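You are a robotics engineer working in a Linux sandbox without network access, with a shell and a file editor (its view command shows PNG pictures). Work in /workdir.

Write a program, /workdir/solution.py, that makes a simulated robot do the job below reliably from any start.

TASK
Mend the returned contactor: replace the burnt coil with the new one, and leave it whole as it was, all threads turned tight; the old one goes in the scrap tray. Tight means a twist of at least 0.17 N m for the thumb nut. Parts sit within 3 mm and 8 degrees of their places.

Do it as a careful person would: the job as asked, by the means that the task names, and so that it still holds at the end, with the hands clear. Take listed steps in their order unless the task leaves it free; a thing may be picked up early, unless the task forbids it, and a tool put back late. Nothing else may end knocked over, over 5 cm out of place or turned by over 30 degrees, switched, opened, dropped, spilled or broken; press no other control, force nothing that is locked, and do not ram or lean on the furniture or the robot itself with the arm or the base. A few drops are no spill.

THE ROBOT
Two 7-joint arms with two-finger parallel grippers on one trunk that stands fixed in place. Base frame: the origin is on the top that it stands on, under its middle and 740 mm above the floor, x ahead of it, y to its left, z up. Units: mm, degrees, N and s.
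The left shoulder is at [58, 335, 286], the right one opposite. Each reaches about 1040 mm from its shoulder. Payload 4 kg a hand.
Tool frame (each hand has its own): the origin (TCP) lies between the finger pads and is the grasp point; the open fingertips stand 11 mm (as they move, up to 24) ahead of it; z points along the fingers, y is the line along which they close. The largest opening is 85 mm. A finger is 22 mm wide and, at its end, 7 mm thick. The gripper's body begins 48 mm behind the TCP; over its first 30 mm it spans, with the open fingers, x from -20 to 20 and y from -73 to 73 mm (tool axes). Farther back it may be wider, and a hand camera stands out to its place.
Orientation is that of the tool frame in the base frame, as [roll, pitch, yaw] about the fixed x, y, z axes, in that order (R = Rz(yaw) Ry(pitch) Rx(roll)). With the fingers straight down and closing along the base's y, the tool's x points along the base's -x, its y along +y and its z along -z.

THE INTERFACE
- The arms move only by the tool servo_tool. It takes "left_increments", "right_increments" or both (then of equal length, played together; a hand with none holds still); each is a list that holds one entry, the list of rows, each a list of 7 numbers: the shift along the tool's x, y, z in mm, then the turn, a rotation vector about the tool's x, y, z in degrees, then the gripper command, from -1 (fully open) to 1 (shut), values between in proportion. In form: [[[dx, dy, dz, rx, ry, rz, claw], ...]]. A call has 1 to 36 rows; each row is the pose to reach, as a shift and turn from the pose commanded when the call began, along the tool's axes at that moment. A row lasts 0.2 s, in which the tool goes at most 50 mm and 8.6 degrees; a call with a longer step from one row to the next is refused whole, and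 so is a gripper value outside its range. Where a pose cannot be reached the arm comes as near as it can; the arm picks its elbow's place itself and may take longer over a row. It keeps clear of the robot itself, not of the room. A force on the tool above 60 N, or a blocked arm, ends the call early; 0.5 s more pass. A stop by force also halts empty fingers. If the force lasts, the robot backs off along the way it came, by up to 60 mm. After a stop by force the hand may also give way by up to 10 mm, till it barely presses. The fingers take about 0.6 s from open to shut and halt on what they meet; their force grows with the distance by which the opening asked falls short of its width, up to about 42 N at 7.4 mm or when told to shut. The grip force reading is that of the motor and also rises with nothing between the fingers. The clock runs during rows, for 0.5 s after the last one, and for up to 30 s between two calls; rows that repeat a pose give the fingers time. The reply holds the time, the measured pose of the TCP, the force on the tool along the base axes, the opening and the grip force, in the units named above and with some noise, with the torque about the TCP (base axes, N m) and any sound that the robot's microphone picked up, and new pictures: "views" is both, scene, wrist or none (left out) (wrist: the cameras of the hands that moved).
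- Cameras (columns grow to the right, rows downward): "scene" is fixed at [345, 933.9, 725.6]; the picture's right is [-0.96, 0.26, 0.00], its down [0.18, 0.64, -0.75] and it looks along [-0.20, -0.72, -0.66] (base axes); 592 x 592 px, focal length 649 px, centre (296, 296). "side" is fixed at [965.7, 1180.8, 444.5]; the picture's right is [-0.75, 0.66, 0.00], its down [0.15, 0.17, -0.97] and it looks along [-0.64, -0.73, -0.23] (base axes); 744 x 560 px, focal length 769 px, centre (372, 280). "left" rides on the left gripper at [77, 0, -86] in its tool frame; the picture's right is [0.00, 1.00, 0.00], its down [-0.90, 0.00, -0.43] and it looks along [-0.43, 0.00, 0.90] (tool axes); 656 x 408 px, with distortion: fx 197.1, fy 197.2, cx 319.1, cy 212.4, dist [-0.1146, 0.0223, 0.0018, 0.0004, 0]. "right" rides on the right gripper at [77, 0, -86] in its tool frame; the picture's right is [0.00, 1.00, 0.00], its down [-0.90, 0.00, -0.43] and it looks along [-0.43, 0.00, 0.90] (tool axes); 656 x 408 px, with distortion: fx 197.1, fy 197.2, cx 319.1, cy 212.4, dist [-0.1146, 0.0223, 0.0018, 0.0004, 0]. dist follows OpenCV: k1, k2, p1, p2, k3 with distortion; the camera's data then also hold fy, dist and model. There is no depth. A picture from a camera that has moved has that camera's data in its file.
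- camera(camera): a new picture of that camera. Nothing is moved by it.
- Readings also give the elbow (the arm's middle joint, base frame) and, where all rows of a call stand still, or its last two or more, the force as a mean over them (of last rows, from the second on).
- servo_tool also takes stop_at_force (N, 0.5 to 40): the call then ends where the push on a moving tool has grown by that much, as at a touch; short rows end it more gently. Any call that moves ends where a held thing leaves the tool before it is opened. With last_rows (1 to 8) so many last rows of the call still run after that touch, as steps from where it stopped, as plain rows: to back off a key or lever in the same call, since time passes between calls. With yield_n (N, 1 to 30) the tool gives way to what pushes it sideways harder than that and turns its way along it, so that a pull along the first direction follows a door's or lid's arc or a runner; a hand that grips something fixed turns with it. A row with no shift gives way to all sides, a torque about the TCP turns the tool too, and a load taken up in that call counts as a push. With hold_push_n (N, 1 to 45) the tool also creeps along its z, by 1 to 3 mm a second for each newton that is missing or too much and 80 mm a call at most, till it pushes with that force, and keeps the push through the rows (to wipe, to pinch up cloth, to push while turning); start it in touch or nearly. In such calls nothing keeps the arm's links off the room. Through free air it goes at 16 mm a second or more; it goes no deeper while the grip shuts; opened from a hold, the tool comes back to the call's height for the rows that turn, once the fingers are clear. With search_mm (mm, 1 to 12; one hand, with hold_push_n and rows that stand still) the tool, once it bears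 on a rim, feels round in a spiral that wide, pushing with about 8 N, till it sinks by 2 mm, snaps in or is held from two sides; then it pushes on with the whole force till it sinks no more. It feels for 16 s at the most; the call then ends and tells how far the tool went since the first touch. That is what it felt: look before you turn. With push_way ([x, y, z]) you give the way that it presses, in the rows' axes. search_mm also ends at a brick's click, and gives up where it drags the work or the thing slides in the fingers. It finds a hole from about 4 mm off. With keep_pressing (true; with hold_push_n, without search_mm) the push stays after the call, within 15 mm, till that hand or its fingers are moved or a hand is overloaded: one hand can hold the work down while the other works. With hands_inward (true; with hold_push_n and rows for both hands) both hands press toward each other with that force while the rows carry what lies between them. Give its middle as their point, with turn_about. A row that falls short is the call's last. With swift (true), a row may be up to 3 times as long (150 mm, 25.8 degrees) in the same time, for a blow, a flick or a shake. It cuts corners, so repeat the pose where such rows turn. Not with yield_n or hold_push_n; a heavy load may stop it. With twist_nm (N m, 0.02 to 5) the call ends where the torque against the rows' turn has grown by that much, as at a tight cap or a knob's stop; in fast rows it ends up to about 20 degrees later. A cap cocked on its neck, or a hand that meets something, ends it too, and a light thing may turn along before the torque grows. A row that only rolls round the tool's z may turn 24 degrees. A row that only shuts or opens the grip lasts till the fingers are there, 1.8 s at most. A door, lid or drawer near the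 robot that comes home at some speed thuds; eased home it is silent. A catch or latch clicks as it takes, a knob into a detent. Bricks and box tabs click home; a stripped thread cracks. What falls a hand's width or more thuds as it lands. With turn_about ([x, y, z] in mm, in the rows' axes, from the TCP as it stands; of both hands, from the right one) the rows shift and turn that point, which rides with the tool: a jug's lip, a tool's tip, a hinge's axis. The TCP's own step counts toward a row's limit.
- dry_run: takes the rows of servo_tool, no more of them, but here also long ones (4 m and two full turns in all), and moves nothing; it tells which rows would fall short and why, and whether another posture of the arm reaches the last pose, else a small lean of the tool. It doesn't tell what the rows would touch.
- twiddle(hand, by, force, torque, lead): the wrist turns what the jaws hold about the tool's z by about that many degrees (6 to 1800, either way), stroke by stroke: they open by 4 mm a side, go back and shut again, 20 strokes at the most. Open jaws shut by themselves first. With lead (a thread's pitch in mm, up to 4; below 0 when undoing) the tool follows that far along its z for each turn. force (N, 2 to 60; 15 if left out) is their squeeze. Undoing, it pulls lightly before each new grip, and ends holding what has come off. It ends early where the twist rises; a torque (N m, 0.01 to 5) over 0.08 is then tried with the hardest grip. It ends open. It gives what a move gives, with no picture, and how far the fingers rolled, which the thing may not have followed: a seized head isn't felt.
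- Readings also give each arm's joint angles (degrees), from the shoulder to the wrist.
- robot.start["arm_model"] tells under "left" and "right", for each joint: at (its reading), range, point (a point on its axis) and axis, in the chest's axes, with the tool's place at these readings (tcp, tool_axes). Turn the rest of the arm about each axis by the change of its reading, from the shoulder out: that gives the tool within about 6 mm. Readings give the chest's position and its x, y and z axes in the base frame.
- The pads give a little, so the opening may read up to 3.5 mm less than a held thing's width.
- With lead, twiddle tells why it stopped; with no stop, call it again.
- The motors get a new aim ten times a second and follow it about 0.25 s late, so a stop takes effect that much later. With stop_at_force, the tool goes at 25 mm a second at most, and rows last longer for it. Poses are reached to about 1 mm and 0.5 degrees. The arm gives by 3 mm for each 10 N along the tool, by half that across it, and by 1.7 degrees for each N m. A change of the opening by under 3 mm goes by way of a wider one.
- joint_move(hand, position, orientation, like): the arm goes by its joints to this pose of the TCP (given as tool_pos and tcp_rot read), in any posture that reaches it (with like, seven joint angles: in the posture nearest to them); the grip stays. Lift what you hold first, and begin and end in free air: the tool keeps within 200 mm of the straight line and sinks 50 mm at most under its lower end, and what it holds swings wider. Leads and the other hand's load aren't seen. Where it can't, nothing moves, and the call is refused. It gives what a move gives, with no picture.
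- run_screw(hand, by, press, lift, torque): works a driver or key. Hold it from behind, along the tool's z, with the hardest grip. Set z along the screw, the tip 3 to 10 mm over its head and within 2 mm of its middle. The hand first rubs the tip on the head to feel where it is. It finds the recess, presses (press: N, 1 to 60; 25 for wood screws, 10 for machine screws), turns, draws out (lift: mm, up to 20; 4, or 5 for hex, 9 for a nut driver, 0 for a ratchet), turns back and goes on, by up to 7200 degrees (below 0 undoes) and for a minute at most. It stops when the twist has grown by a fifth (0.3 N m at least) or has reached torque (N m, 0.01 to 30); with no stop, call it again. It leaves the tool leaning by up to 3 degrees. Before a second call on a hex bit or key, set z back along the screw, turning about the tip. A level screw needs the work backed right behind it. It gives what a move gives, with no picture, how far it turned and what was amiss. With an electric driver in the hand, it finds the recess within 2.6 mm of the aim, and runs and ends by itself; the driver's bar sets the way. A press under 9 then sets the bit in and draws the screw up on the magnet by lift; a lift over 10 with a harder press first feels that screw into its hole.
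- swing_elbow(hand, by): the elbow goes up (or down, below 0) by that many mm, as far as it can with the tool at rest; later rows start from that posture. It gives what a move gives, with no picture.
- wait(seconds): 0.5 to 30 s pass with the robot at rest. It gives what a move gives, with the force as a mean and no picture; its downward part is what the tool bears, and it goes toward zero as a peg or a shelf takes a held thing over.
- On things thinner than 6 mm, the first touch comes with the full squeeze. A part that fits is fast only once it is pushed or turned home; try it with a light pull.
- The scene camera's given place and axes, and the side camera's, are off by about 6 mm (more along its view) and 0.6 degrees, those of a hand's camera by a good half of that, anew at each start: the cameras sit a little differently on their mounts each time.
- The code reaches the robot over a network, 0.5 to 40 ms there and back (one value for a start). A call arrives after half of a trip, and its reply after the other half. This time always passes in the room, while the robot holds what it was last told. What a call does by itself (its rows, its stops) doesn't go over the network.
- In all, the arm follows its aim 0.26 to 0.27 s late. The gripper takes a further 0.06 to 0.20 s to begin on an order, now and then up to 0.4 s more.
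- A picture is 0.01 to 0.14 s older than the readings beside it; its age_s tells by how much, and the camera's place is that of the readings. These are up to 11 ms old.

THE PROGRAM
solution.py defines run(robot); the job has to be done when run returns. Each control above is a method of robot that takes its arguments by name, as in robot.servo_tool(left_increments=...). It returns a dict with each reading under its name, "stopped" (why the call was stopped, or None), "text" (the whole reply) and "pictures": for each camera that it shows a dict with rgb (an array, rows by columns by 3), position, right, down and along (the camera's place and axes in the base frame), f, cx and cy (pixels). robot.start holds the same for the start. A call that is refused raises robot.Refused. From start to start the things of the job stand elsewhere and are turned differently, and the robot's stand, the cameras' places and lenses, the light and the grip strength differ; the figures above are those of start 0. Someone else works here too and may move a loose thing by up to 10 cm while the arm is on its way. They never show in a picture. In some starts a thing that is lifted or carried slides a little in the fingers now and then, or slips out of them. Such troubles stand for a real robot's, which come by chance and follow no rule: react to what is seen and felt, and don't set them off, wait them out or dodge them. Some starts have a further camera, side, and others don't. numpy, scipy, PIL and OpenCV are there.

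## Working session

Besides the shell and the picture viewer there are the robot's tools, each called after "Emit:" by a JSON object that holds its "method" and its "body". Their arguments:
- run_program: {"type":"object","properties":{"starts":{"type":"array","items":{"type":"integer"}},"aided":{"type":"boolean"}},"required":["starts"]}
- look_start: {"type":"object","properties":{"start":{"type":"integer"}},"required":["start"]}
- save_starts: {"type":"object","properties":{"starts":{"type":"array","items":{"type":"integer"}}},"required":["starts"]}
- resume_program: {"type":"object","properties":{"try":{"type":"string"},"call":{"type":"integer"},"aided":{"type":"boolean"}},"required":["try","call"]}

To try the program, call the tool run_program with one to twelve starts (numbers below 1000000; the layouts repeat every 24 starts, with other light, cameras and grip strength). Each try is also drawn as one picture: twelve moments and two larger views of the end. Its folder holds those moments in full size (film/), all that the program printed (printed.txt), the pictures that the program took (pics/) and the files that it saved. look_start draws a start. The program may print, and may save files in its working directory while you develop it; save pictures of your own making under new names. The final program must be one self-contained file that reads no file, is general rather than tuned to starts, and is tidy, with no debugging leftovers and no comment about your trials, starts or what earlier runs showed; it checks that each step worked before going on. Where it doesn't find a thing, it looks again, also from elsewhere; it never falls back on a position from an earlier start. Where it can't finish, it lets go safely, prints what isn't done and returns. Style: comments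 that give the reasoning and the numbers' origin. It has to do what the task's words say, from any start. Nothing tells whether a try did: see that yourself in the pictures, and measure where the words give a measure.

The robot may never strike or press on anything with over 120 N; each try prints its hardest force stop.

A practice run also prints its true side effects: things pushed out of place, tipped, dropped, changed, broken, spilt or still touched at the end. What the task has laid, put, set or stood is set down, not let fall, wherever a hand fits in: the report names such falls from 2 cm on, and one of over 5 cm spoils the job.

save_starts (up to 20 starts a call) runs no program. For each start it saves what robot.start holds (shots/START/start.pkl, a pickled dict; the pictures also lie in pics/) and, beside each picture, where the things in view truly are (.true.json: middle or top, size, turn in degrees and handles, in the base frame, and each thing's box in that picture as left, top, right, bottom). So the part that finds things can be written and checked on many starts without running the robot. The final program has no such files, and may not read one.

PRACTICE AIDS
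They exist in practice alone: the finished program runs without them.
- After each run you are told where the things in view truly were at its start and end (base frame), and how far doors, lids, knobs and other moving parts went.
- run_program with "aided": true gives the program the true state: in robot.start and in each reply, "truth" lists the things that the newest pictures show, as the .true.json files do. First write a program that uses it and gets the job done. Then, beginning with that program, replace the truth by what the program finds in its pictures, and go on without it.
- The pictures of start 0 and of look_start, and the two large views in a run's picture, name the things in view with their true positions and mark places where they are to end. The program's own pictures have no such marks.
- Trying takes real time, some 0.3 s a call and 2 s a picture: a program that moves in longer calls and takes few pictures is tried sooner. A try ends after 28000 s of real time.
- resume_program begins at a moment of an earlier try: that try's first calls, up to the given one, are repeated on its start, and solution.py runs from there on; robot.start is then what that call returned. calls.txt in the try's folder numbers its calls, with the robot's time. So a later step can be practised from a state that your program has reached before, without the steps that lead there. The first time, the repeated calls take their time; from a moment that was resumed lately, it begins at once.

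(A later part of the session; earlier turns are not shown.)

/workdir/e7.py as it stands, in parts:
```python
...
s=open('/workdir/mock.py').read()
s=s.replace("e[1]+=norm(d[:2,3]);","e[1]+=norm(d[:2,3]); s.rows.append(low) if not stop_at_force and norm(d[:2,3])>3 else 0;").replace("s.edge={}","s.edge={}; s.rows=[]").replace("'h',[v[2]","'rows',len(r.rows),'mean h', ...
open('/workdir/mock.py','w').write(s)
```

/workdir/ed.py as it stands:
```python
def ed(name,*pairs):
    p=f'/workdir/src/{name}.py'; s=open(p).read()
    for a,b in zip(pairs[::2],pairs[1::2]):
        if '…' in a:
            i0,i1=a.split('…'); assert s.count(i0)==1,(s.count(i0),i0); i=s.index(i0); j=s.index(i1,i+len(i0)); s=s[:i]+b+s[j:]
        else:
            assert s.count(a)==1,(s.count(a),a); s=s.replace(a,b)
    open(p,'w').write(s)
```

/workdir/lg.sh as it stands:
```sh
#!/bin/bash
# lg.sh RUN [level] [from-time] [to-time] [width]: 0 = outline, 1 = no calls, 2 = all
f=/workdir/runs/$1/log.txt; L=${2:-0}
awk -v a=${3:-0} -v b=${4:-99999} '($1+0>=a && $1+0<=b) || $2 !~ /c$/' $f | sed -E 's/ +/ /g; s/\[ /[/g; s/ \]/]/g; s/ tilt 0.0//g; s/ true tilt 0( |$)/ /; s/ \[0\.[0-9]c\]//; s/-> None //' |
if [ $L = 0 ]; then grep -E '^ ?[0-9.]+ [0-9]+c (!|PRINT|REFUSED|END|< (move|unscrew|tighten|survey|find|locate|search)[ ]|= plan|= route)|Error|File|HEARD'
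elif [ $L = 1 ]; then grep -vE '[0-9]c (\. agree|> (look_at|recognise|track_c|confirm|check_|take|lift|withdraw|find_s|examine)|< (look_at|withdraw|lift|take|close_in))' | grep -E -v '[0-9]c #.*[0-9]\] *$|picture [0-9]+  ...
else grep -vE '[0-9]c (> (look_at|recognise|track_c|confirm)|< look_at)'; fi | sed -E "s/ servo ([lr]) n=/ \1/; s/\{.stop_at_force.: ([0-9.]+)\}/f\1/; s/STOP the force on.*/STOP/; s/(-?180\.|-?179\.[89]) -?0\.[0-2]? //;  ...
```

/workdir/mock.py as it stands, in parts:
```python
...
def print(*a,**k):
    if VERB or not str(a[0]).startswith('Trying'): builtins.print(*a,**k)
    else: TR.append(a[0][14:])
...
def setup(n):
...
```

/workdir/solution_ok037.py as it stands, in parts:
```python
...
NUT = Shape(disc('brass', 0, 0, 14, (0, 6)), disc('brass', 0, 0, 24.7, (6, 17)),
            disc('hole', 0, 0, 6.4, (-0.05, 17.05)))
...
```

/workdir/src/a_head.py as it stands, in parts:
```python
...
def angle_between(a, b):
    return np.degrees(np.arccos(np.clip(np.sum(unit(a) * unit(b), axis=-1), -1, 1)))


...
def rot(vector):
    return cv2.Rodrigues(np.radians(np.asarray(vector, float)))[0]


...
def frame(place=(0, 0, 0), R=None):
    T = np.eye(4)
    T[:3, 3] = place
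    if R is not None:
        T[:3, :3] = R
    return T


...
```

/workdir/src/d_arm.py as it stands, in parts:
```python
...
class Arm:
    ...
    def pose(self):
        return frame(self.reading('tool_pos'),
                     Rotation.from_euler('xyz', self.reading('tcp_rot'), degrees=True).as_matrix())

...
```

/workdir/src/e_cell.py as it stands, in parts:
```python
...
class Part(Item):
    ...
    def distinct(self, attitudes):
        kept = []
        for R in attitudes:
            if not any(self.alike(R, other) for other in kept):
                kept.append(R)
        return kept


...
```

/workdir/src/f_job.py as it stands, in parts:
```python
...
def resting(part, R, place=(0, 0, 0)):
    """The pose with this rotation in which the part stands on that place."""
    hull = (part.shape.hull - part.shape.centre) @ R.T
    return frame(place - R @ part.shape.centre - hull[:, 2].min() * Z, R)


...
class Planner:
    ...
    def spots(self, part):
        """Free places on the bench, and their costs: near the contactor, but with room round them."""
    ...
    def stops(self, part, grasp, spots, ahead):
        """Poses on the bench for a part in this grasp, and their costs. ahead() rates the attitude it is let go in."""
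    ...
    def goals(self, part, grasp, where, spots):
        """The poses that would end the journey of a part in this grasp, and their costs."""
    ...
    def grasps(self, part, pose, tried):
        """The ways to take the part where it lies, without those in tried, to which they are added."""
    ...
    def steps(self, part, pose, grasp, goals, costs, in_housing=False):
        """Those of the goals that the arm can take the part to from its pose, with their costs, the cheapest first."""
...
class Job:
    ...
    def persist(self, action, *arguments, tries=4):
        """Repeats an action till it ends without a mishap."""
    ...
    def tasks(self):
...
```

```bash
cd /workdir && ./lg.sh 041_start618 0 0 99999 210 | grep -i -E 'armature|PRINT' ; echo; grep -n -E 'armature' runs/041_start618/log.txt | grep -E '< (locate|examine|confirm|set_down|check_hold)' | cut -c1-220
```

```text
 398.2 40c = plan(armature, aside, None) -> Step(Grasp(right at [0. 0. 40.] y=[0. -1. 0.] z=[0.1 0. -1.] w=45.6 o=68) -> [-91.6 293.5 0.] yaw 149.2 last=True) armature: c=[10.1 175.2 70.1] yaw 89.7 | err [0.1 -
 441.7 44c < move armature: c=[-91.1 293.7 21.1] yaw 149.2 | err [-0.1 -0.3 0.1] dyaw -0.8 [4.6c]
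 596.0 55c = plan(armature, seat, None) -> Step(Grasp(right at [0. 0. 40.] y=[0. -1. 0.] z=[0.1 0. -1.] w=45.6 o=68) -> [10.6 175.7 49.] yaw 89.6 last=True) armature: c=[-91.1 293.7 21.1] yaw 149.2 | err [-0.1 
 607.2 56c ! confirm Mishap the armature is not where it was
 607.2 56c ! close_in Mishap the armature is not where it was
 607.2 56c ! move Mishap the armature is not where it was
 607.2 56c PRINT Trying again: the armature is not where it was.
 726.3 67c < search armature: c=[-114.6 222.5 21.1] yaw 147.4 | err [-0.6 0.5 0.1] dyaw -0.6 [6.1c]
 726.3 67c < locate armature: c=[-114.6 222.5 21.1] yaw 147.4 | err [-0.6 0.5 0.1] dyaw -0.6 [11.5c]
 726.3 71c = plan(armature, seat, None) -> Step(Grasp(right at [-5.6 0. 39.1] y=[-0. -1. -0.] z=[0.5 0. -0.9] w=45.6 o=68) -> [155.9 -0.4 0.] yaw 179.5 last=False) armature: c=[-114.6 222.5 21.1] yaw 147.4 | er
 783.2 74c = plan(armature, seat, None) -> Step(Grasp(right at [0. 0. 40.] y=[0. 1. 0.] z=[0. 0. -1.] w=45.6 o=68) -> [10.6 175.7 49.] yaw -90.4 last=True) armature: c=[156. -0.8 21.1] yaw 179.4 | err [0. 0.2 0
 828.0 76c < move armature: c=[10.1 176.3 70.1] yaw -90.2 | err [-0.9 0.3 0.1] dyaw -0.2 [19.9c]
1173.8 93c PRINT The contactor is mended.

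336: 414.2    43c     < confirm -> 0.32 armature: c=[  9.8 175.5  70.1] yaw 90.2 tilt 0.0 | err [-0.2 -0.5  0.1] dyaw 0.2 true tilt 0 [0.0c]
345: 418.2    43c     < confirm -> 0.75 armature: c=[  9.7 176.   70.1] yaw 89.8 tilt 0.0 | err [-0.3  0.   0.1] dyaw -0.2 true tilt 0 [0.0c]
358: 424.3    43c     < check_hold -> True armature: c=[  9.6 175.9 151.1] yaw 89.7 tilt 0.1 | err [-0.4 -0.1  0.1] dyaw -0.3 true tilt 1 hold [-4.7  0.1 41. ] [-0.1 -0.  -0.2] [0.1c]
368: 433.2    44c     < check_hold -> True armature: c=[-91.3 293.   77.2] yaw 148.8 tilt 0.2 | err [-0.3  0.  -0.8] dyaw -0.2 true tilt 1 hold [-5.2  0.2 41.1] [-0.2  0.1 -0.3] [0.1c]
377: 441.7    44c     < confirm -> 0.34 armature: c=[-91.1 293.7  21.1] yaw 149.2 tilt 0.0 | err [-0.1 -0.3  0.1] dyaw -0.8 true tilt 0 [0.0c]
378: 441.7    44c   < set_down -> None armature: c=[-91.1 293.7  21.1] yaw 149.2 tilt 0.0 | err [-0.1 -0.3  0.1] dyaw -0.8 true tilt 0 [0.6c]
577: 603.3    56c     < confirm -> 0.14 armature: c=[-91.  293.8  21.1] yaw 149.3 tilt 0.0 | err [ 0.  -0.2  0.1] dyaw -0.7 true tilt 0 [0.0c]
630: 654.1    61c     < examine -> False armature: c=[-91.  293.8  21.1] yaw 149.3 tilt 0.0 | err [23.  71.8  0.1] dyaw 1.3 true tilt 0 [5.4c]
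669: 726.3    67c       < examine -> True armature: c=[-114.6  222.5   21.1] yaw 147.4 tilt 0.0 | err [-0.6  0.5  0.1] dyaw -0.6 true tilt 0 [4.0c]
671: 726.3    67c   < locate -> None armature: c=[-114.6  222.5   21.1] yaw 147.4 tilt 0.0 | err [-0.6  0.5  0.1] dyaw -0.6 true tilt 0 [11.5c]
684: 759.5    71c     < confirm -> 0.60 armature: c=[-114.1  222.2   21.1] yaw 147.5 tilt 0.0 | err [-0.1  0.2  0.1] dyaw -0.5 true tilt 0 [0.0c]
690: 763.2    71c     < confirm -> 0.29 armature: c=[-114.4  222.3   21.1] yaw 147.5 tilt 0.0 | err [-0.4  0.3  0.1] dyaw -0.5 true tilt 0 [0.0c]
702: 767.1    71c     < check_hold -> True armature: c=[-115.7  223.2   79.3] yaw 147.1 tilt 0.2 | err [-0.7  0.2  1.3] dyaw 0.1 true tilt 0 hold [-13.8   0.1  36.2] [ 0.  -0.  -0.3] [0.1c]
711: 774.9    74c     < check_hold -> True armature: c=[154.7  -0.9  76. ] yaw 179.3 tilt 0.4 | err [-1.3  0.1 -0. ] dyaw -0.7 true tilt 1 hold [-14.    0.2  36.6] [ 0.1  0.1 -0.5] [0.1c]
720: 783.2    74c     < confirm -> 0.39 armature: c=[156.   -0.8  21.1] yaw 179.4 tilt 0.0 | err [0.  0.2 0.1] dyaw -0.6 true tilt 0 [0.0c]
721: 783.2    74c   < set_down -> None armature: c=[156.   -0.8  21.1] yaw 179.4 tilt 0.0 | err [0.  0.2 0.1] dyaw -0.6 true tilt 0 [2.6c]
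730: 792.1    74c     < confirm -> 0.47 armature: c=[155.6  -1.1  21.1] yaw 179.5 tilt 0.0 | err [-0.4 -0.1  0.1] dyaw -0.5 true tilt 0 [0.0c]
736: 796.1    74c     < confirm -> 0.17 armature: c=[155.6  -0.9  21.1] yaw 179.2 tilt 0.0 | err [-0.4  0.1  0.1] dyaw -0.8 true tilt 0 [0.0c]
748: 799.9    75c     < check_hold -> True armature: c=[154.7  -0.6  75.8] yaw 179.1 tilt 0.2 | err [-0.3  0.4 -0.2] dyaw 0.1 true tilt 0 hold [-0.4  0.1 40.6] [ 0.1  0.1 -0.1] [0.1c]
760: 808.9    75c     < check_hold -> True armature: c=[ 12.3 175.8 154.1] yaw -90.4 tilt 0.5 | err [ 0.3 -0.2 -0.9] dyaw -0.4 true tilt 0 hold [-0.3 -0.  41.3] [ 0.   0.4 -0. ] [0.1c]
770: 813.3    75c     < check_hold -> True armature: c=[ 12.1 175.5  87.1] yaw -90.4 tilt 0.4 | err [ 0.1 -0.5 -0.9] dyaw -0.4 true tilt 0 hold [-0.3  0.1 41.4] [ 0.1  0.7 -0. ] [0.1c]
```

```bash
cd /workdir && grep -n -B7 'PRINT Trying' runs/041_start605/log.txt | grep -v -E 'agree|confirm|track_c' | cut -c1-220
```

```text
207- 246.5    29c     #84 servo l n=1 [ 0.6 -0.2 -0.2 -0.  -0.1  0.1] {'stop_at_force': 5} -> [  60.3 -207.7  129.5] [180.   -0.1 137.7] F [ 0.3 -0.2  0.6] T -0.02 w 38.3 0.1 q [-11  82  58 126] el35   
208- 246.5    29c   < close_in -> None thumb nut: c=[  60.4 -208.7  110.5] yaw 89.7 tilt 0.0 | err [0.4 0.3 0.5] dyaw -0.3 true tilt 0 [0.9c]
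209- 246.5    29c   #85 dry_r l n=36 [ 0.  0.  0.  0.  0. 44.]  -> [  60.3 -207.7  129.5] [180.   -0.1 137.7] F [ 0.3 -0.2  0.6] T -0.02 w 38.3 0.1 q [-11  82  58 126] el35   
210- 246.5    29c   #86 dry_r l n=36 [  0.   0.   0.   0.   0. -44.]  -> [  60.3 -207.7  129.5] [180.   -0.1 137.7] F [ 0.3 -0.2  0.6] T -0.02 w 38.3 0.1 q [-11  82  58 126] el35   
211- 247.6    29c   #87 servo l n=2 [ 0.  0.  0.  0.  0. 36.]  -> [  60.9 -208.6  129. ] [179.7   0.  101.3] F [-0.7  0.3 -0.1] T 0.01 w 38.3 0.2 q [-38  81  63 146] el118   
212- 249.6    29c   #88 servo l n=9 [ 0.   0.  -0.2  0.   0.   0. ]  -> [  60.  -208.6  128.3] [179.9  -0.2 167.6] F [-1.2  1.4  0.6] T 0.02 w 23.3 17.0 q [  9  82  58 108] el19  SHORT 
213- 249.6    29c ! unscrew NoWay the left arm fell short of a pose
214: 249.6    29c PRINT Trying again: the left arm fell short of a pose.
--
244- 264.4    30c   #101 dry_r l n=36 [  0.   0.   0.   0.   0. -44.]  -> [  61.8 -209.2  129.2] [-179.8    0.1  138.2] F [ 0.2  0.6 -0.3] T 0.0 w 38.3 0.1 q [  2  82  58 133] el5   
245- 265.5    30c   #102 servo l n=2 [ 0.  0.  0.  0.  0. 36.]  -> [  61.2 -208.4  128.7] [179.7   0.  102.2] F [-0.1  0.6  0. ] T -0.03 w 38.3 0.0 q [-26  81  60 152] el79   
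246- 268.9    30c   #103 servo l n=9 [ 0.   0.  -0.2  0.   0.   0. ]  -> [  61.  -209.4  130.4] [179.9   0.2 101.9] F [ 1.  -0.1 -0.4] T 0.01 w 35.0 0.1 q [-26  81  60 153] el75   
247- 272.4    30c   #104 servo l n=9 [ 0.   0.  -0.2  0.   0.   0. ]  -> [  61.3 -209.8  130.4] [179.8   0.2 102.2] F [ 0.8 -0.4  0. ] T 0.0 w 34.4 0.1 q [-26  81  60 152] el79   
248- 274.4    30c   #105 servo l n=9 [ 0.   0.  -0.2  0.   0.   0. ]  -> [  61.1 -209.1  130.6] [180.   -0.1 166.7] F [0.6 1.1 0.4] T 0.04 w 24.9 27.2 q [ 21  82  60 116] el50  SHORT 
249- 275.7    30c   #106 swing l n=0  {'by': 300} -> [  61.1 -209.1  130.6] [180.    0.  166.5] F [ 0.7  0.9 -0.4] T 0.0 w 24.9 27.2 q [  8  82  58 108] el17  SHORT 
250- 275.7    30c ! unscrew NoWay the left arm fell short of a pose
251: 275.7    30c PRINT Trying again: the left arm fell short of a pose.
--
1049- 935.5    66c     #421 servo l n=1 [ 0.9 -0.2 -0.3 -0.   0.   0.2] {'stop_at_force': 5} -> [  61.3 -208.6  134.9] [180.    0.  137.4] F [0.4 0.6 0.6] T 0.0 w 38.8 0.0 q [-41  80  64 109] el121   
1050- 935.5    66c   < close_in -> None thumb nut: c=[  60.6 -208.7  116.7] yaw 119.5 tilt 0.0 | err [0.6 0.3 0.7] dyaw 29.5 true tilt 0 [0.7c]
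1051- 935.5    66c   #422 dry_r l n=36 [  0.   0.   0.   0.   0. -44.]  -> [  61.3 -208.6  134.9] [180.    0.  137.4] F [0.4 0.6 0.6] T 0.0 w 38.8 0.0 q [-41  80  64 109] el121   
1052- 935.5    66c   #423 dry_r l n=36 [ 0.  0.  0.  0.  0. 44.]  -> [  61.3 -208.6  134.9] [180.    0.  137.4] F [0.4 0.6 0.6] T 0.0 w 38.8 0.0 q [-41  80  64 109] el121   
1053- 936.6    66c   #424 servo l n=2 [  0.   0.   0.   0.   0. -36.]  -> [  60.6 -208.4  136. ] [179.7   0.  169.5] F [-0.4  1.1  0.1] T 0.0 w 38.8 0.0 q [-18  80  60  90] el54  SHORT 
1054- 937.9    66c   #425 swing l n=0  {'by': 300} -> [  60.6 -208.4  135.9] [179.7   0.  169.3] F [-0.8  0.2  0.4] T 0.01 w 38.8 0.2 q [-5 81 59 98] el21  SHORT 
1055- 937.9    66c ! tighten NoWay the left arm fell short of a pose
1056: 937.9    66c PRINT Trying again: the left arm fell short of a pose.
```

```bash
cd /workdir && cp -r src src_bak8 && grep -n 'symmetry' src/[d-f]_*.py mock.py | cut -c1-170; (OMP_NUM_THREADS=1 timeout 570 python3 mock.py all 0.25 5 > m1.txt 2>&1 &); sleep 5; python3 - <<'E'
from ed import ed
ed('e_cell', """        self.attitudes = self.distinct(self.faces)

    def alike""", """        self.attitudes = self.distinct(self.faces)
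        # A nut may go on at any turn; the other parts go back the way round that they were.
        self.spins = [rot(turn * Z) for turn in range(0, 360, symmetry if shape is NUT else 360)]

    def alike""")
ed('e_cell', '''        """Of the rotations that its symmetry hides, always the same one."""
        turns = [R @ rot(turn * Z) for turn in range(0, 360, self.symmetry)]
        return max(turns, key=lambda R: 10 * R[2, 0] + 3 * R[2, 1] + R[0, 0] + 0.3 * R[1, 0])
''', '''        """Of the rotations that would do equally well, always the same one."""
        return max(R @ self.spins, key=lambda R: 10 * R[2, 0] + 3 * R[2, 1] + R[0, 0] + 0.3 * R[1, 0])
''')
ed('f_job', """            turns = range(0, 360 * fits, part.symmetry)…        # In the tray any side""", """            poses = [cell.housing.pose @ part.seat @ frame(R=spin) for spin in part.spins if fits]
            return np.reshape(poses, (-1, 4, 4)), np.zeros(len(poses))
""")
E
sed -n '/def goals/,/def obstacles/p' src/f_job.py; OMP_NUM_THREADS=1 timeout 560 python3 mock.py all 0.25 5 > m2.txt 2>&1; paste -d'\n' <(cut -c1-130 m1.txt) <(cut -c1-130 m2.txt) | sed -E 's/tight.*strokes \[[^]]*\]//; s/edge.*//'
```

```text
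src/e_cell.py:22:    """A thing that can be searched for. symmetry is the turn about z that leaves it looking the same."""
src/e_cell.py:24:    def __init__(self, name, shape, telltales, symmetry=360):
src/e_cell.py:26:        self.telltales, self.symmetry, self.sure = telltales, symmetry, False
src/e_cell.py:38:                for yaw in range(0, self.symmetry if abs(R[2, 2]) > 0.99 else 360, step)]
src/e_cell.py:48:    def __init__(self, name, shape, telltales, symmetry, seat, entry, grip, pinches):
src/e_cell.py:49:        super().__init__(name, shape, telltales, symmetry)
src/e_cell.py:56:        """Whether two attitudes differ only by a turn that the part's symmetry hides."""
src/e_cell.py:57:        return any(angle_between(rot(turn * Z) @ R[2], other[2]) < 16 for turn in range(0, 360, self.symmetry))
src/e_cell.py:65:        """Of the rotations that its symmetry hides, always the same one."""
src/e_cell.py:66:        turns = [R @ rot(turn * Z) for turn in range(0, 360, self.symmetry)]
src/e_cell.py:316:            item.pose = max((pose @ frame(R=rot(turn * Z)) for turn in range(0, 360, item.symmetry)),
src/f_job.py:32:            for heading in range(0, 360, min(part.symmetry, 180)) for lean in (0, 7)]
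src/f_job.py:130:            turns = range(0, 360 * fits, part.symmetry)
src/f_job.py:507:            askew = min(abs(wrap(bearing(off[:3, 0]) - turn)) for turn in range(0, 360, part.symmetry))
    def goals(self, part, grasp, where, spots):
        """The poses that would end the journey of a part in this grasp, and their costs."""
        cell = self.cell
        if where == 'aside':    # if it can be, upright, and so that the same move in reverse brings it back
            return self.stops(part, grasp, spots, lambda R: MOVE * sum(S[2, 2] <= 0.99 for S in (R, part.settled(R))))
        if where == 'seat':
            fits = (grasp.arm is cell.worker and grasp.pose[2, 2] < -0.98 and norm(grasp.pose[:3, 3] - part.grip) < 7
                    and (abs(grasp.pose[1, 1]) > 0.9 or part.shape is NUT))
            poses = [cell.housing.pose @ part.seat @ frame(R=spin) for spin in part.spins if fits]
            return np.reshape(poses, (-1, 4, 4)), np.zeros(len(poses))
        # In the tray any side may be up.
        local = np.array(list(itertools.product((0, -16, 16, -32, 32), (0, -18, 18), [4])), float)
        return self.stops(part, grasp, (apply(cell.tray.pose, local), norm(local)), lambda R: 0)

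    def obstacles(self, part, in_housing):
0 right ok lifts 14 drops 3 nudges 0 t 711 cpu 25  {} 
0 right ok lifts 14 drops 3 nudges 0 t 711 cpu 25  {} 
1 left ok lifts 10 drops 0 nudges 0 t 553 cpu 5  {} 
1 left ok lifts 10 drops 0 nudges 0 t 553 cpu 6  {} 
2 left ok lifts 16 drops 4 nudges 0 t 833 cpu 49  {} 
2 left ok lifts 16 drops 4 nudges 0 t 833 cpu 50  {} 
3 left ok lifts 12 drops 1 nudges 0 t 611 cpu 10  {} 
3 left ok lifts 12 drops 1 nudges 0 t 611 cpu 10  {} 
4 right ok lifts 17 drops 4 nudges 0 t 814 cpu 21  {} 
4 right ok lifts 17 drops 4 nudges 0 t 814 cpu 21  {} 
5 left STUCK put on and tighten a thumb nut: there is no way to move the thumb nut LAST ['nudge thumb nut [0.9 0.5 0. ] True'] lif
5 left STUCK fit the head: the right arm has no free way LAST ['head up[-0.  0. -1.] at[378. 209.]'] lifts 14 drops 4 nudges 0 t 5
6 left ok lifts 23 drops 9 nudges 0 t 985 cpu 25  {} 
6 left ok lifts 23 drops 9 nudges 0 t 985 cpu 27  {} 
7 left ok lifts 19 drops 6 nudges 0 t 820 cpu 17  {} 
7 left ok lifts 19 drops 6 nudges 0 t 820 cpu 17  {} 
8 right ok lifts 19 drops 5 nudges 0 t 903 cpu 31  {} 
8 right ok lifts 19 drops 5 nudges 0 t 903 cpu 31  {} 
9 left ok lifts 19 drops 5 nudges 2 t 934 cpu 38  {'there is no way to move the armature
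9 left ok lifts 19 drops 5 nudges 2 t 934 cpu 36  {'there is no way to move the armature
10 right ok lifts 18 drops 5 nudges 0 t 804 cpu 15  {} 
10 right ok lifts 18 drops 5 nudges 0 t 804 cpu 14  {} 
11 left ok lifts 12 drops 1 nudges 0 t 608 cpu 7  {} 
11 left ok lifts 12 drops 1 nudges 0 t 608 cpu 7  {} 
12 left ok lifts 12 drops 2 nudges 0 t 611 cpu 6  {} 
12 left ok lifts 12 drops 2 nudges 0 t 611 cpu 6  {} 
13 right STUCK fit the new coil: there is no way to move the new coil LAST ['nudge new coil [-0.7  0.7  0. ] False'] lifts 5 drops
```

```bash
cd /workdir; pgrep -fa mock.py; echo OLD; grep -v ' ok ' m1.txt | cut -c1-420; wc -l m1.txt m2.txt; echo NEW; grep -v ' ok ' m2.txt | cut -c1-420; cat mock.py
```

```text
OLD
5 left STUCK put on and tighten a thumb nut: there is no way to move the thumb nut LAST ['nudge thumb nut [0.9 0.5 0. ] True'] lifts 13 drops 15 nudges 12 t 970 cpu 30 tight 4.8 other 3 strokes  {'there is no way to move the thumb nut.': 12} edge [135, 131, 95, 160, 85] len 2814 rows 205 mean h 91 >160: 0 [130, 147, 132, 130, 132]
13 right STUCK fit the new coil: there is no way to move the new coil LAST ['nudge new coil [-0.7  0.7  0. ] False'] lifts 5 drops 14 nudges 12 t 833 cpu 274 tight -10.1 other 78 strokes  {'there is no way to move the new coil.': 12} edge [235, 235, 235, 173] len 846 rows 54 mean h 97 >160: 0 [130, 76, 130, 153]
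  14 m1.txt
  13 m2.txt
  27 total
NEW
5 left STUCK fit the head: the right arm has no free way LAST ['head up[-0.  0. -1.] at[378. 209.]'] lifts 14 drops 4 nudges 0 t 578 cpu 140 tight 4.8 other 3 strokes  {'the right arm has no free way.': 10} edge [135, 131, 95, 160, 85] len 2443 rows 188 mean h 86 >160: 0 [130, 147, 132, 130, 132]
"""Kinematic mock with perfect vision: python3 mock.py LAYOUTS [drop chance] [seed]"""
from off import *
import random,traceback,builtins
def print(*a,**k):
    if VERB or not str(a[0]).startswith('Trying'): builtins.print(*a,**k)
    else: TR.append(a[0][14:])
TR=[]
import off; off.print=print
NAMES={'new coil':'new_coil','spare coil kit board':'board','scrap tray':'tray'}
VERB=False
class M:
    Refused=Fake.Refused
    def __init__(s,start): s.start=start; s.calls=0; s.t=0; s.lifts=0; s.worst={}; s.tight=[]; s.othermoves=0; s.edge={}; s.rows=[]
    def camera(s,camera): return {'pictures':s.start['pictures']}
    def wait(s,seconds): return {'stopped':None,'left_ft_torque':[0,0,0],'right_ft_torque':[0,0,0]}
    def dry_run(s,**k): return {'text':''}
    def swing_elbow(s,**k): return {}
    def servo_tool(s,stop_at_force=None,twist_nm=None,hold_push_n=None,**k):
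        (key,(rows,)),=k.items(); h=key.split('_')[0]; arm=s.cell.arms[h=='right']; T0=arm.pose; stop=None; s.calls+=1
        assert len(rows)<=36
        prev=np.eye(4); w=float(arm.reading('grip_width')); tools=[]
        for r in rows:
            D=frame(r[:3],rot(r[3:6])); d=inv(prev)@D; prev=D; a=rotvec(d[:3,:3])
            assert norm(d[:3,3])<=50 and (norm(a)<=8.6 or (norm(a[:2])<.01 and norm(a)<=24.001)),(d[:3,3],a)
            T=T0@D; w=(1-r[6])*42.5; s.t+=.2; tools.append(T)
            if arm.held:
                p=arm.held; P=T@arm.hold; low=apply(P,p.shape.hull)[:,2].min(); w=s.job.grasp.width
                e=s.edge.setdefault(p.name[:5],[999,0,0]); e[0]=min(e[0],round(apply(inv(s.cell.jig.pose),P[:3,3])[1]+235)); e[1]+=norm(d[:2,3]); s.rows.append(low) if not stop_at_force and norm(d[:2,3])>3 else 0; e[2]=max(e[2],round(low))
                inside=norm((inv(s.cell.housing.pose)@P)[:2,3]-p.seat[:2,3])<3
                floor=p.seat[2,3]+THREAD*(p.shape is NUT) if inside else 4*(TRAY.distance(apply(inv(s.cell.tray.pose),P[:3,3]*(1,1,0)))<2)
                if not inside:
                    pts,rad=arm.spheres(T[None],w); low=min(low,(pts[0,:,2]-rad).min())
                if stop_at_force and low<floor-.2 and r[2]>0: stop='touch'; break
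                if s.slip and low>floor+20 and random.random()<.3: s.slip=False; s.lost=p; p.pose=P; w=(1-r[6])*42.5; stop='left the tool'; break
            elif s.job.closing: w=s.job.closing
        if twist_nm==.12: stop='twist'; T=T0
        room=arm.posture(np.array(tools))[3].min()
        if room<-6: print('   ROOM',round(room),T[:3,3])
        g=gaps(*arm.spheres(np.array(tools),w),arm.other.links()+[arm.other.column]); s.tight.append((g.min().round(1),np.array(tools)[g.argmin()][:3,3].round().tolist(),bearing(np.array(tools)[g.argmin()][:3,0]).round(),arm.other.polar(arm.other.aim)[:2].round().tolist(),arm.held and arm.held.name))
        if arm is not s.cell.worker: s.othermoves+=1
        s.t+=.5
        return {'stopped':stop,h+'_tool_pos':T[:3,3],h+'_tcp_rot':Rotation.from_matrix(T[:3,:3]).as_euler('xyz',degrees=True),h+'_grip_width':w}
def jp(s):
    e,w,_,_=s.posture(s.pose[None]); return [s.shoulder,s.shoulder+np.sign(s.shoulder[1])*5*unit(np.cross(Z,w[0]-s.shoulder)),0,e[0],0,w[0],0]
_jp=Arm.joint_points
Arm.joint_points=lambda s: jp(s) if hasattr(s,'shoulder') else _jp(s)
Arm.elbow_drift=lambda s:0
Arm.look=lambda s:None
Cell.confirm=lambda s,i,v:0
Cell.track_contactor=lambda s,v:None
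Job.check_hold=lambda s,a,v:True
Arm.untwist=lambda s,*a:None
Cell.bare=lambda s,p:(lambda l:(l[...,1]>-235)&(np.abs(l[...,0])<800))(apply(inv(s.jig.pose),p))
Job.check_seat=lambda s,*a:None
Job.draw_up=lambda s,*a:FIRM
_take=Job.take
def take(s,part,g):
    s.closing=g.width; _take(s,part,g); s.closing=0; r=s.cell.robot; r.lifts+=1; r.slip=random.random()<r.chance
    if VERB: print('   take',part.name,g.arm.name,part.centre,'up',part.pose[2,:3],'lean',angle_between((part.pose@g.pose)[:3,2],-Z).round())
Job.take=take
def scatter(cell,part):
    for _ in range(500):
        R=rot(random.uniform(0,360)*Z)@random.choice(part.attitudes); place=part.centre*(1,1,0)+rot(random.uniform(0,360)*Z)@X*random.uniform(20,130)
        P=resting(part,R,place); L=load_spheres(part.shape)
        if apply(inv(cell.jig.pose),place)[1]>-170 and gaps(apply(P,L[:,:3])[None],L[:,3],cell.things_but(part)+cell.fixtures())[0]>0: part.pose=P; return
def examine(s,item,point,others):
    if getattr(s.robot,'lost',None) is item: return False
    n=len(s.look_at(point,max(item.shape.radius,40)+35,3))
    if n<2: print('   VIEWS',n,item.name,point)
    item.sure=n>0; return n>0
Cell.examine=examine
def search(s,item,others=None):
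    if getattr(s.robot,'lost',None) is item: s.robot.lost=None; scatter(s,item); s.robot.drops.append(f'{item.name} up{item.pose[2,:3]} at{apply(inv(s.jig.pose),item.centre)[:2].round()}')
    if not s.examine(item,item.centre,[]): raise Stuck('no view')
Cell.search=search
_nudge=Job.nudge
def nudge(s,part):
    k=len(s.planner.nudged); _nudge(s,part)
    if len(s.planner.nudged)>k:
        _,way,top=s.planner.nudged[-1]; s.cell.robot.drops.append(f'nudge {part.name} {way} {top}'); s.cell.robot.nudges+=1
        P=shifted(part.pose,35*way); L=load_spheres(part.shape)
        if gaps(apply(P,L[:,:3])[None],L[:,3],s.cell.things_but(part)+s.cell.fixtures())[0]>-1: part.pose=P
Job.nudge=nudge
def setup(n):
    T=TRUTH[n]; r=M(ana.start(n)); r.slip=False; r.drops=[]; r.nudges=0; job=Job(r); job.closing=0; c=r.cell=job.cell; r.job=job
    def P(t,sh): R=rot(t['yaw']*Z); return frame(np.array(t['centre'])-R@sh.centre,R)
    h=T['contact head']; c.jig.pose=frame((*h['centre'][:2],0),rot(h['yaw']*Z)); c.bench=c.jig.pose; c.place_housing(c.jig.pose)
    for k,a in NAMES.items():
        if k in T: it=getattr(c,a); it.pose=P(T[k],it.shape)
    if 'coil change leaflet' in T:
        t=T['coil change leaflet']; R=rot(t['yaw']*Z); c.leaflet.pose=frame(np.array([*t['centre'][:2],0])+R@(0,-95,0),R@LEAFLET_LEAN); c.easel.pose=c.leaflet.pose@frame(R=LEAFLET_LEAN.T)
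    for p in c.contactor()[2:]: p.sure=True
    above=np.array([c.housing.pose@frame((x,0,z),down(0)) for x in (-34,34) for z in (58,200)])
    c.worker=max(c.arms,key=lambda arm:-np.abs(norm(above[:,:2,3]-arm.shoulder[:2])-480).max())
    return r,job
TRUTH={n:ana.truth(n) for n in ana.S}
FILL={'scrap tray':{2:(51,156,65),3:(125,140,-124),5:(134,86,97),8:(94,-188,-97),11:(94,170,-141),18:(40,490,96),17:(80,150,-120),20:(70,140,-150),10:(110,-150,-70),13:(80,-170,-100),16:(120,-160,-90),21:(90,-140,-110),22:(100,-180,-60)},
'coil change leaflet':{0:(-119,270,89),2:(-225,-208,105),5:(-193,-302,102),18:(-261,281,86),14:(-130,230,90)},
'spare coil kit board':{3:(558,629,-171),5:(81,-517,125),8:(88,453,-90),11:(434,621,-147),18:(57,-141,116)}}
for k,d in FILL.items():
    for n,(x,y,a) in d.items(): TRUTH[n].setdefault(k,dict(centre=[x,y,15 if 'tray' in k else 4],yaw=a))
if __name__=='__main__':
    L=ana.S if sys.argv[1]=='all' else [int(x) for x in sys.argv[1].split(',')]; VERB=len(L)==1
    for n in L:
        random.seed(n*1000+int(sys.argv[3]) if len(sys.argv)>3 else 0)
        miss=[k for k in ('contact head','new coil','scrap tray') if k not in TRUTH[n]]
        if miss: print(n,'no truth for',miss); continue
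        r,job=setup(n); r.chance=float(sys.argv[2]) if len(sys.argv)>2 else 0; t0=time.time(); res='ok'
        try:
            for t in job.tasks()[1:]: job.persist(*t[1:],tries=12)
            job.let_go()
        except Stuck as e: res=f'STUCK {t[0]}: {e} LAST {r.drops[-1:]}'
        except Exception: res=traceback.format_exc()[-700:]
        print(n,job.cell.worker.name,res,'lifts',r.lifts,'drops',len(r.drops),'nudges',r.nudges,'t',round(r.t),'cpu',round(time.time()-t0),'tight',min([t[0] for t in r.tight],default=0),'other',r.othermoves,'strokes',[job.nut_grasp(k)[1] for k in job.cell.nuts] if res=='ok' else '',{t:TR.count(t) for t in TR if 'slipped' not in t},'edge',[v[0] for v in r.edge.values()],'len',int(sum(v[1] for v in r.edge.values())),'rows',len(r.rows),'mean h',round(np.mean(r.rows)),'>160:',(np.array(r.rows)>160).sum(),[v[2] for v in r.edge.values()],flush=True); TR.clear(); VERB and print(*sorted(r.tight,key=lambda t:t[0])[:12],sep='\n')
```

```bash
cd /workdir && (OMP_NUM_THREADS=1 timeout 500 python3 mock.py 13 0.25 5 > m1.txt 2>&1 &); OMP_NUM_THREADS=1 timeout 500 python3 mock.py 5 0.25 5 2>&1 | cut -c1-200 | head -50; cut -c1-200 m1.txt | head -40
```

```text
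   take thumb nut left [  60.  -141.   116.7] up [0. 0. 1.] lean 0.0
Trying again: the thumb nut slipped out of the fingers.
   take thumb nut left [  60.  -209.   116.7] up [0. 0. 1.] lean 0.0
   take head left [  60.  -175.    79.1] up [0. 0. 1.] lean 7.0
   take armature left [  60.  -175.    70.1] up [0. 0. 1.] lean 7.0
   take burnt coil left [  61.5 -175.    40.5] up [0. 0. 1.] lean 7.0
   take new coil left [ 209. -444.   17.] up [0. 0. 1.] lean 30.0
   take new coil left [ 200.  -175.    15.6] up [ 0. -0.  1.] lean 7.0
   take armature left [ -60.  -155.    21.1] up [ 0. -0.  1.] lean 7.0
Trying again: the armature slipped out of the fingers.
   take armature left [ -28.9 -182.8   17.4] up [0.  0.9 0.5] lean 0.0
   take armature left [ -63.4 -153.    17.4] up [0.  0.9 0.5] lean 15.0
   take armature left [ 200.  -175.    21.1] up [ 0. -0.  1.] lean 7.0
   take head left [-20.  125.   23.1] up [0. 0. 1.] lean 7.0
Trying again: the head slipped out of the fingers.
   take head left [-90.7 171.5  23.1] up [0. 0. 1.] lean 30.0
   take head left [-80.  145.   23.1] up [0. 0. 1.] lean 7.0
Trying again: the head slipped out of the fingers.
Trying again: the right arm has no free way.
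Trying again: the right arm has no free way.
Trying again: the right arm has no free way.
Trying again: the right arm has no free way.
Trying again: the right arm has no free way.
Trying again: the right arm has no free way.
Trying again: the right arm has no free way.
Trying again: the right arm has no free way.
Trying again: the right arm has no free way.
Trying again: the right arm has no free way.
5 left STUCK fit the head: the right arm has no free way LAST ['head up[-0.  0. -1.] at[378. 209.]'] lifts 14 drops 4 nudges 0 t 578 cpu 125 tight 4.8 other 3 strokes  {} edge [135, 131, 95, 160, 85] 
(np.float64(4.8), [60.0, -209.0, 129.0], np.float64(102.0), [-90.0, 380.0], None)
(np.float64(4.8), [60.0, -209.0, 130.0], np.float64(102.0), [-90.0, 380.0], None)
(np.float64(4.8), [60.0, -209.0, 130.0], np.float64(102.0), [-90.0, 380.0], None)
(np.float64(4.8), [60.0, -209.0, 130.0], np.float64(102.0), [-90.0, 380.0], None)
(np.float64(4.8), [60.0, -209.0, 130.0], np.float64(102.0), [-90.0, 380.0], None)
(np.float64(4.8), [60.0, -209.0, 130.0], np.float64(102.0), [-90.0, 380.0], None)
(np.float64(4.8), [60.0, -209.0, 131.0], np.float64(102.0), [-90.0, 380.0], None)
(np.float64(4.8), [60.0, -209.0, 131.0], np.float64(102.0), [-90.0, 380.0], None)
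(np.float64(4.8), [60.0, -209.0, 131.0], np.float64(102.0), [-90.0, 380.0], None)
(np.float64(4.8), [60.0, -209.0, 131.0], np.float64(102.0), [-90.0, 380.0], None)
(np.float64(4.8), [60.0, -209.0, 131.0], np.float64(102.0), [-90.0, 380.0], None)
(np.float64(4.8), [60.0, -209.0, 132.0], np.float64(102.0), [-90.0, 380.0], None)
```

```bash
cd /workdir; cut -c1-200 m1.txt | head -40; cat > t30.py <<'E'
import mock,sys,time
from mock import *
n=int(sys.argv[1]); random.seed(n*1000+int(sys.argv[3])); r,job=setup(n); r.chance=float(sys.argv[2]); mock.VERB=True
_p=Planner.plan
def plan(s,part,where,held=None):
    t=time.time(); st=_p(s,part,where,held)
    print('plan',part.name,where,part.centre,'up',part.pose[2,:3],'->',st and (st.grasp.arm.name,st.last),'%.0fs'%(time.time()-t),flush=True); return st
Planner.plan=plan
print('jig',job.cell.jig.pose[:3,3],'tray',job.cell.tray.centre,'board',job.cell.board.pose is not None and job.cell.board.centre,'leaflet',job.cell.leaflet.pose is not None and job.cell.leaflet.centre)
try:
    for t in job.tasks()[1:]: job.persist(*t[1:],tries=int(sys.argv[4]))
except Stuck as e: print('STUCK',e)
print(r.drops)
E
OMP_NUM_THREADS=1 timeout 400 python3 -u t30.py 13 0.25 5 4 2>&1 | cut -c1-300
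```

```text
jig [140. 175.   0.] tray [  80. -170.   15.] board False leaflet [414.7 126.2 130.5]
   take thumb nut right [140.  141.  116.7] up [0. 0. 1.] lean 0.0
plan thumb nut aside [140.  141.  138.6] up [-0. -0.  1.] -> ('right', True) 0s
   take thumb nut right [140.  209.  116.7] up [0. 0. 1.] lean 0.0
Trying again: the thumb nut slipped out of the fingers.
plan head aside [140.  175.   79.1] up [0. 0. 1.] -> ('right', True) 0s
   take head right [140.  175.   79.1] up [0. 0. 1.] lean 0.0
Trying again: the head slipped out of the fingers.
plan armature aside [140.  175.   70.1] up [0. 0. 1.] -> ('right', True) 0s
   take armature right [140.  175.   70.1] up [0. 0. 1.] lean 0.0
plan burnt coil tray [138.5 175.   40.5] up [0. 0. 1.] -> ('right', True) 0s
   take burnt coil right [138.5 175.   40.5] up [0. 0. 1.] lean 0.0
plan new coil seat [155. 465.  25.] up [0. 0. 1.] -> None 19s
Trying again: there is no way to move the new coil.
plan new coil seat [145.9 498.8  25. ] up [0. 0. 1.] -> None 22s
Trying again: there is no way to move the new coil.
plan new coil seat [115.6 516.3  25. ] up [0. 0. 1.] -> None 23s
Trying again: there is no way to move the new coil.
plan new coil seat [150.6 516.3  25. ] up [0. 0. 1.] -> None 23s
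Trying again: there is no way to move the new coil.
STUCK there is no way to move the new coil
['thumb nut up[-0.  0. -1.] at[ -73. -114.]', 'head up[1. 0. 0.] at[ 14. -93.]', 'nudge new coil [-0.3  1.   0. ] False', 'nudge new coil [-0.9  0.5  0. ] False', 'nudge new coil [1. 0. 0.] True', 'nudge new coil [-1.  0.  0.] False']
```

```bash
cd /workdir && cat > t31.py <<'E'
import mock,sys,time
from mock import *
n=int(sys.argv[1]); random.seed(n*1000+int(sys.argv[3])); r,job=setup(n); r.chance=float(sys.argv[2])
for t in job.tasks()[1:9]: job.persist(*t[1:],tries=4)
c=job.cell; pl=job.planner; part=c.new_coil
for p in c.parts: print(p.name,p.centre)
sp=pl.spots(part); print(len(sp[0]),'spots'); print([(int(a[0]),int(a[1]),int(k)) for a,k in zip(*sp)][:70])
gs=pl.grasps(part,part.pose,set()); print([(g.arm.name,g.pose[:3,1].round(1).tolist(),int(angle_between(g.pose[:3,2],-Z)),int(g.cost)) for g in gs])
for g in gs:
    st=list(pl.steps(part,part.pose,g,*pl.stops(part,g,sp,lambda R:0)))
    print(g.arm.name,len(st),sorted({tuple(np.round(s[1][:2,3],-1).astype(int).tolist()) for s in st})[:30])
for place in sp[0]:
    ok=[]
    for yaw in range(0,360,30):
        P=resting(part,c.jig.pose[:3,:3]@rot(yaw*Z),place)
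        for g in pl.grasps(part,P,set()):
            if g.arm is c.worker and next(pl.steps(part,P,g,*pl.goals(part,g,'seat',sp),True),None): ok.append(yaw); break
    if ok: print('seatable from',place[:2].round(),ok)
E
OMP_NUM_THREADS=1 timeout 500 python3 -u t31.py 13 0.25 5 2>&1 | cut -c1-900 | head -70
```

```text
thumb nut [220.   -5.    8.6]
thumb nut [ 26.1 247.9   8.6]
head [ 47.3 161.2  44. ]
armature [ 280.  -125.    21.1]
burnt coil [  76.1 -176.8   19.6]
new coil [155. 465.  25.]
105 spots
[(240, 415, 137), (240, 455, 148), (280, 75, 152), (280, 455, 156), (240, 375, 157), (199, 475, 160), (240, 495, 167), (260, 175, 167), (139, 515, 170), (260, 135, 171), (179, 515, 171), (280, 495, 174), (320, 475, 174), (280, 415, 182), (219, 535, 184), (260, 215, 185), (360, 475, 186), (260, 535, 189), (139, 555, 190), (179, 555, 191), (240, 295, 191), (320, 515, 192), (200, 435, 193), (99, 515, 193), (320, 435, 197), (220, 335, 200), (300, 15, 200), (360, 515, 202), (219, 575, 203), (159, 475, 204), (160, 35, 207), (440, 495, 219), (300, 595, 224), (139, 635, 230), (260, -285, 237), (400, -225, 238), (400, 575, 238), (219, 655, 243), (520, 495, 250), (220, -225, 250), (340, -285, 250), (160, -45, 253), (360, 635, 254), (480, 555, 254), (480, -225, 262), (300, 675, 262), (139, 715, 270), (300, -345, 272), (79, 595, 272), (440, -285, 274), (440, 635, 274), (219, 735, 282), (380, -345, 2
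[('left', [1.0, 0.0, 0.0], 15, 104), ('left', [1.0, 0.0, 0.0], 30, 79), ('left', [1.0, 0.0, 0.0], 38, 81), ('left', [1.0, 0.0, 0.0], 45, 83), ('left', [1.0, 0.0, 0.0], 51, 85), ('left', [0.0, 1.0, 0.0], 30, 95), ('left', [0.0, 1.0, 0.0], 38, 81), ('left', [0.0, 1.0, 0.0], 45, 83), ('left', [0.0, 1.0, 0.0], 51, 85), ('left', [-0.0, -1.0, -0.0], 51, 116), ('right', [0.0, 1.0, 0.0], 30, 42), ('right', [0.0, 1.0, 0.0], 38, 41), ('right', [0.0, 1.0, 0.0], 45, 43), ('right', [0.0, 1.0, 0.0], 51, 45), ('right', [-0.0, -1.0, -0.0], 30, 42), ('right', [-0.0, -1.0, -0.0], 38, 41), ('right', [-0.0, -1.0, -0.0], 45, 43), ('right', [-0.0, -1.0, -0.0], 51, 45)]
left 2096 [(-40, 780), (-40, 860), (-30, 570), (-30, 770), (-30, 780), (-30, 850), (-30, 860), (-20, 570), (-20, 580), (-20, 770), (-20, 780), (-20, 850), (-20, 860), (-10, 570), (-10, 580), (-10, 770), (-10, 780), (-10, 850), (-10, 860), (0, 720), (0, 780), (0, 860), (10, 630), (10, 640), (10, 710), (10, 720), (20, 520), (20, 630), (20, 640), (20, 710)]
left 2300 [(-40, 780), (-40, 860), (-30, 570), (-30, 580), (-30, 770), (-30, 780), (-30, 850), (-30, 860), (-20, 190), (-20, 450), (-20, 460), (-20, 570), (-20, 580), (-20, 770), (-20, 780), (-20, 850), (-20, 860), (-10, 580), (-10, 770), (-10, 780), (-10, 850), (-10, 860), (-10, 870), (0, 720), (0, 780), (0, 860), (10, 630), (10, 640), (10, 710), (10, 720)]
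left 2287 [(-40, 780), (-40, 860), (-30, 560), (-30, 570), (-30, 580), (-30, 770), (-30, 780), (-30, 850), (-30, 860), (-30, 870), (-20, 190), (-20, 200), (-20, 450), (-20, 460), (-20, 570), (-20, 580), (-20, 770), (-20, 780), (-20, 850), (-20, 860), (-10, 580), (-10, 770), (-10, 780), (-10, 790), (-10, 850), (-10, 860), (-10, 870), (0, 580), (0, 640), (0, 720)]
left 2350 [(-40, 780), (-40, 860), (-30, 190), (-30, 460), (-30, 560), (-30, 570), (-30, 580), (-30, 770), (-30, 780), (-30, 850), (-30, 860), (-20, 190), (-20, 200), (-20, 450), (-20, 460), (-20, 570), (-20, 580), (-20, 770), (-20, 780), (-20, 850), (-20, 860), (-10, 570), (-10, 580), (-10, 770), (-10, 780), (-10, 790), (-10, 850), (-10, 860), (-10, 870), (0, 580)]
left 2353 [(-40, 580), (-40, 780), (-40, 860), (-30, 190), (-30, 200), (-30, 460), (-30, 560), (-30, 570), (-30, 580), (-30, 760), (-30, 770), (-30, 780), (-30, 850), (-30, 860), (-30, 870), (-20, 190), (-20, 200), (-20, 450), (-20, 460), (-20, 570), (-20, 580), (-20, 770), (-20, 780), (-20, 850), (-20, 860), (-10, 570), (-10, 580), (-10, 760), (-10, 770), (-10, 780)]
left 2363 [(-40, 780), (-40, 860), (-30, 570), (-30, 580), (-30, 770), (-30, 780), (-30, 850), (-30, 860), (-20, 190), (-20, 200), (-20, 450), (-20, 460), (-20, 570), (-20, 580), (-20, 770), (-20, 780), (-20, 850), (-20, 860), (-10, 570), (-10, 580), (-10, 770), (-10, 780), (-10, 790), (-10, 850), (-10, 860), (-10, 870), (0, 720), (0, 770), (0, 850), (10, 620)]
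left 2522 [(-40, 780), (-40, 860), (-30, 560), (-30, 570), (-30, 580), (-30, 770), (-30, 780), (-30, 850), (-30, 860), (-20, 190), (-20, 200), (-20, 450), (-20, 460), (-20, 570), (-20, 580), (-20, 770), (-20, 780), (-20, 850), (-20, 860), (-10, 570), (-10, 580), (-10, 770), (-10, 780), (-10, 790), (-10, 850), (-10, 860), (-10, 870), (0, 720), (0, 770), (0, 850)]
left 2629 [(-40, 780), (-40, 860), (-30, 190), (-30, 560), (-30, 570), (-30, 580), (-30, 770), (-30, 780), (-30, 850), (-30, 860), (-20, 190), (-20, 200), (-20, 450), (-20, 460), (-20, 570), (-20, 580), (-20, 770), (-20, 780), (-20, 850), (-20, 860), (-10, 570), (-10, 580), (-10, 770), (-10, 780), (-10, 790), (-10, 850), (-10, 860), (-10, 870), (0, 570), (0, 640)]
left 2699 [(-40, 780), (-40, 860), (-30, 190), (-30, 200), (-30, 460), (-30, 560), (-30, 570), (-30, 580), (-30, 760), (-30, 770), (-30, 780), (-30, 850), (-30, 860), (-30, 870), (-20, 190), (-20, 200), (-20, 450), (-20, 460), (-20, 570), (-20, 580), (-20, 770), (-20, 780), (-20, 850), (-20, 860), (-20, 870), (-10, 570), (-10, 580), (-10, 760), (-10, 770), (-10, 780)]
left 2699 [(-40, 770), (-40, 850), (-30, 190), (-30, 450), (-30, 460), (-30, 560), (-30, 570), (-30, 580), (-30, 760), (-30, 770), (-30, 780), (-30, 850), (-30, 860), (-30, 870), (-20, 190), (-20, 450), (-20, 460), (-20, 570), (-20, 580), (-20, 770), (-20, 780), (-20, 850), (-20, 860), (-20, 870), (-10, 570), (-10, 580), (-10, 760), (-10, 770), (-10, 780), (-10, 790)]
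right 1153 [(-30, -460), (-30, -450), (-30, 200), (-20, -450), (-20, 190), (-20, 200), (-10, -460), (-10, -450), (-10, 190), (-10, 200), (0, -460), (20, -510), (30, -510), (30, -500), (30, -490), (40, -490), (50, -500), (50, -490), (60, -500), (60, -450), (70, -440), (70, -430), (80, -430), (90, -440), (90, -430), (90, 530), (100, -510), (100, -440), (100, 520), (110, -510)]
right 1081 [(-30, -460), (-30, -450), (-20, -450), (-20, 200), (-10, -460), (-10, -450), (-10, 190), (0, -460), (20, -510), (30, -500), (30, -490), (40, -490), (50, -500), (50, -490), (60, -500), (60, -450), (70, -440), (70, -430), (80, -430), (90, -440), (90, -430), (90, 530), (100, -510), (100, 520), (110, -510), (110, -500), (110, -490), (120, -490), (130, -500), (130, -490)]
right 1205 [(-30, -460), (-30, -450), (-20, -450), (-10, -460), (-10, -450), (0, -460), (20, -510), (30, -500), (30, -490), (40, -490), (50, -500), (50, -490), (60, -500), (60, -450), (70, -440), (70, -430), (80, -430), (90, -440), (90, -430), (90, 530), (100, -510), (100, 510), (100, 520), (110, -510), (110, -500), (110, -490), (120, -490), (130, -500), (130, -490), (130, 530)]
right 1156 [(-30, -460), (-30, -450), (-30, 200), (-20, -450), (-10, -460), (-10, -450), (0, -460), (20, -510), (30, -500), (30, -490), (40, -490), (50, -500), (50, -490), (60, -500), (60, -450), (70, -440), (70, -430), (80, -430), (80, 600), (90, -440), (90, -430), (90, 530), (100, -510), (100, 510), (110, -510), (110, -500), (110, -490), (120, -490), (130, -500), (130, -490)]
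right 1051 [(-30, 200), (-20, -470), (-20, -460), (-20, 190), (-20, 200), (-10, 190), (-10, 200), (40, -510), (40, -500), (80, -450), (80, -440), (90, 530), (100, 520), (120, -510), (120, -500), (130, 530), (130, 570), (140, -50), (140, 30), (140, 520), (150, -50), (150, 30), (150, 40), (150, 380), (150, 390), (150, 490), (160, -420), (160, -50), (160, -40), (160, 30)]
right 1148 [(-20, -470), (-20, -460), (-20, 200), (-10, 200), (40, -510), (40, -500), (70, 610), (80, -450), (80, -440), (90, 530), (100, 520), (120, -510), (120, -500), (130, -510), (130, 530), (130, 570), (140, -50), (140, 30), (140, 520), (150, -50), (150, -40), (150, 30), (150, 40), (150, 50), (150, 380), (150, 390), (150, 490), (160, -430), (160, -420), (160, -50)]
right 1194 [(-20, -470), (-20, -460), (40, -510), (40, -500), (50, -510), (80, -450), (80, -440), (90, 530), (100, 510), (100, 520), (120, -510), (120, -500), (130, -510), (130, -500), (130, 530), (130, 570), (140, -50), (140, 30), (140, 510), (140, 520), (140, 560), (150, -50), (150, -40), (150, 30), (150, 40), (150, 50), (150, 380), (150, 390), (150, 490), (160, -430)]
right 1242 [(-30, -470), (-30, 200), (-20, -470), (-20, -460), (40, -510), (40, -500), (50, -510), (80, -450), (80, -440), (80, 600), (90, 530), (100, 510), (120, -510), (120, -500), (130, -510), (130, -500), (130, 530), (140, -50), (140, 30), (140, 510), (140, 520), (140, 560), (150, -50), (150, -40), (150, 30), (150, 40), (150, 50), (150, 380), (150, 390), (150, 490)]
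```

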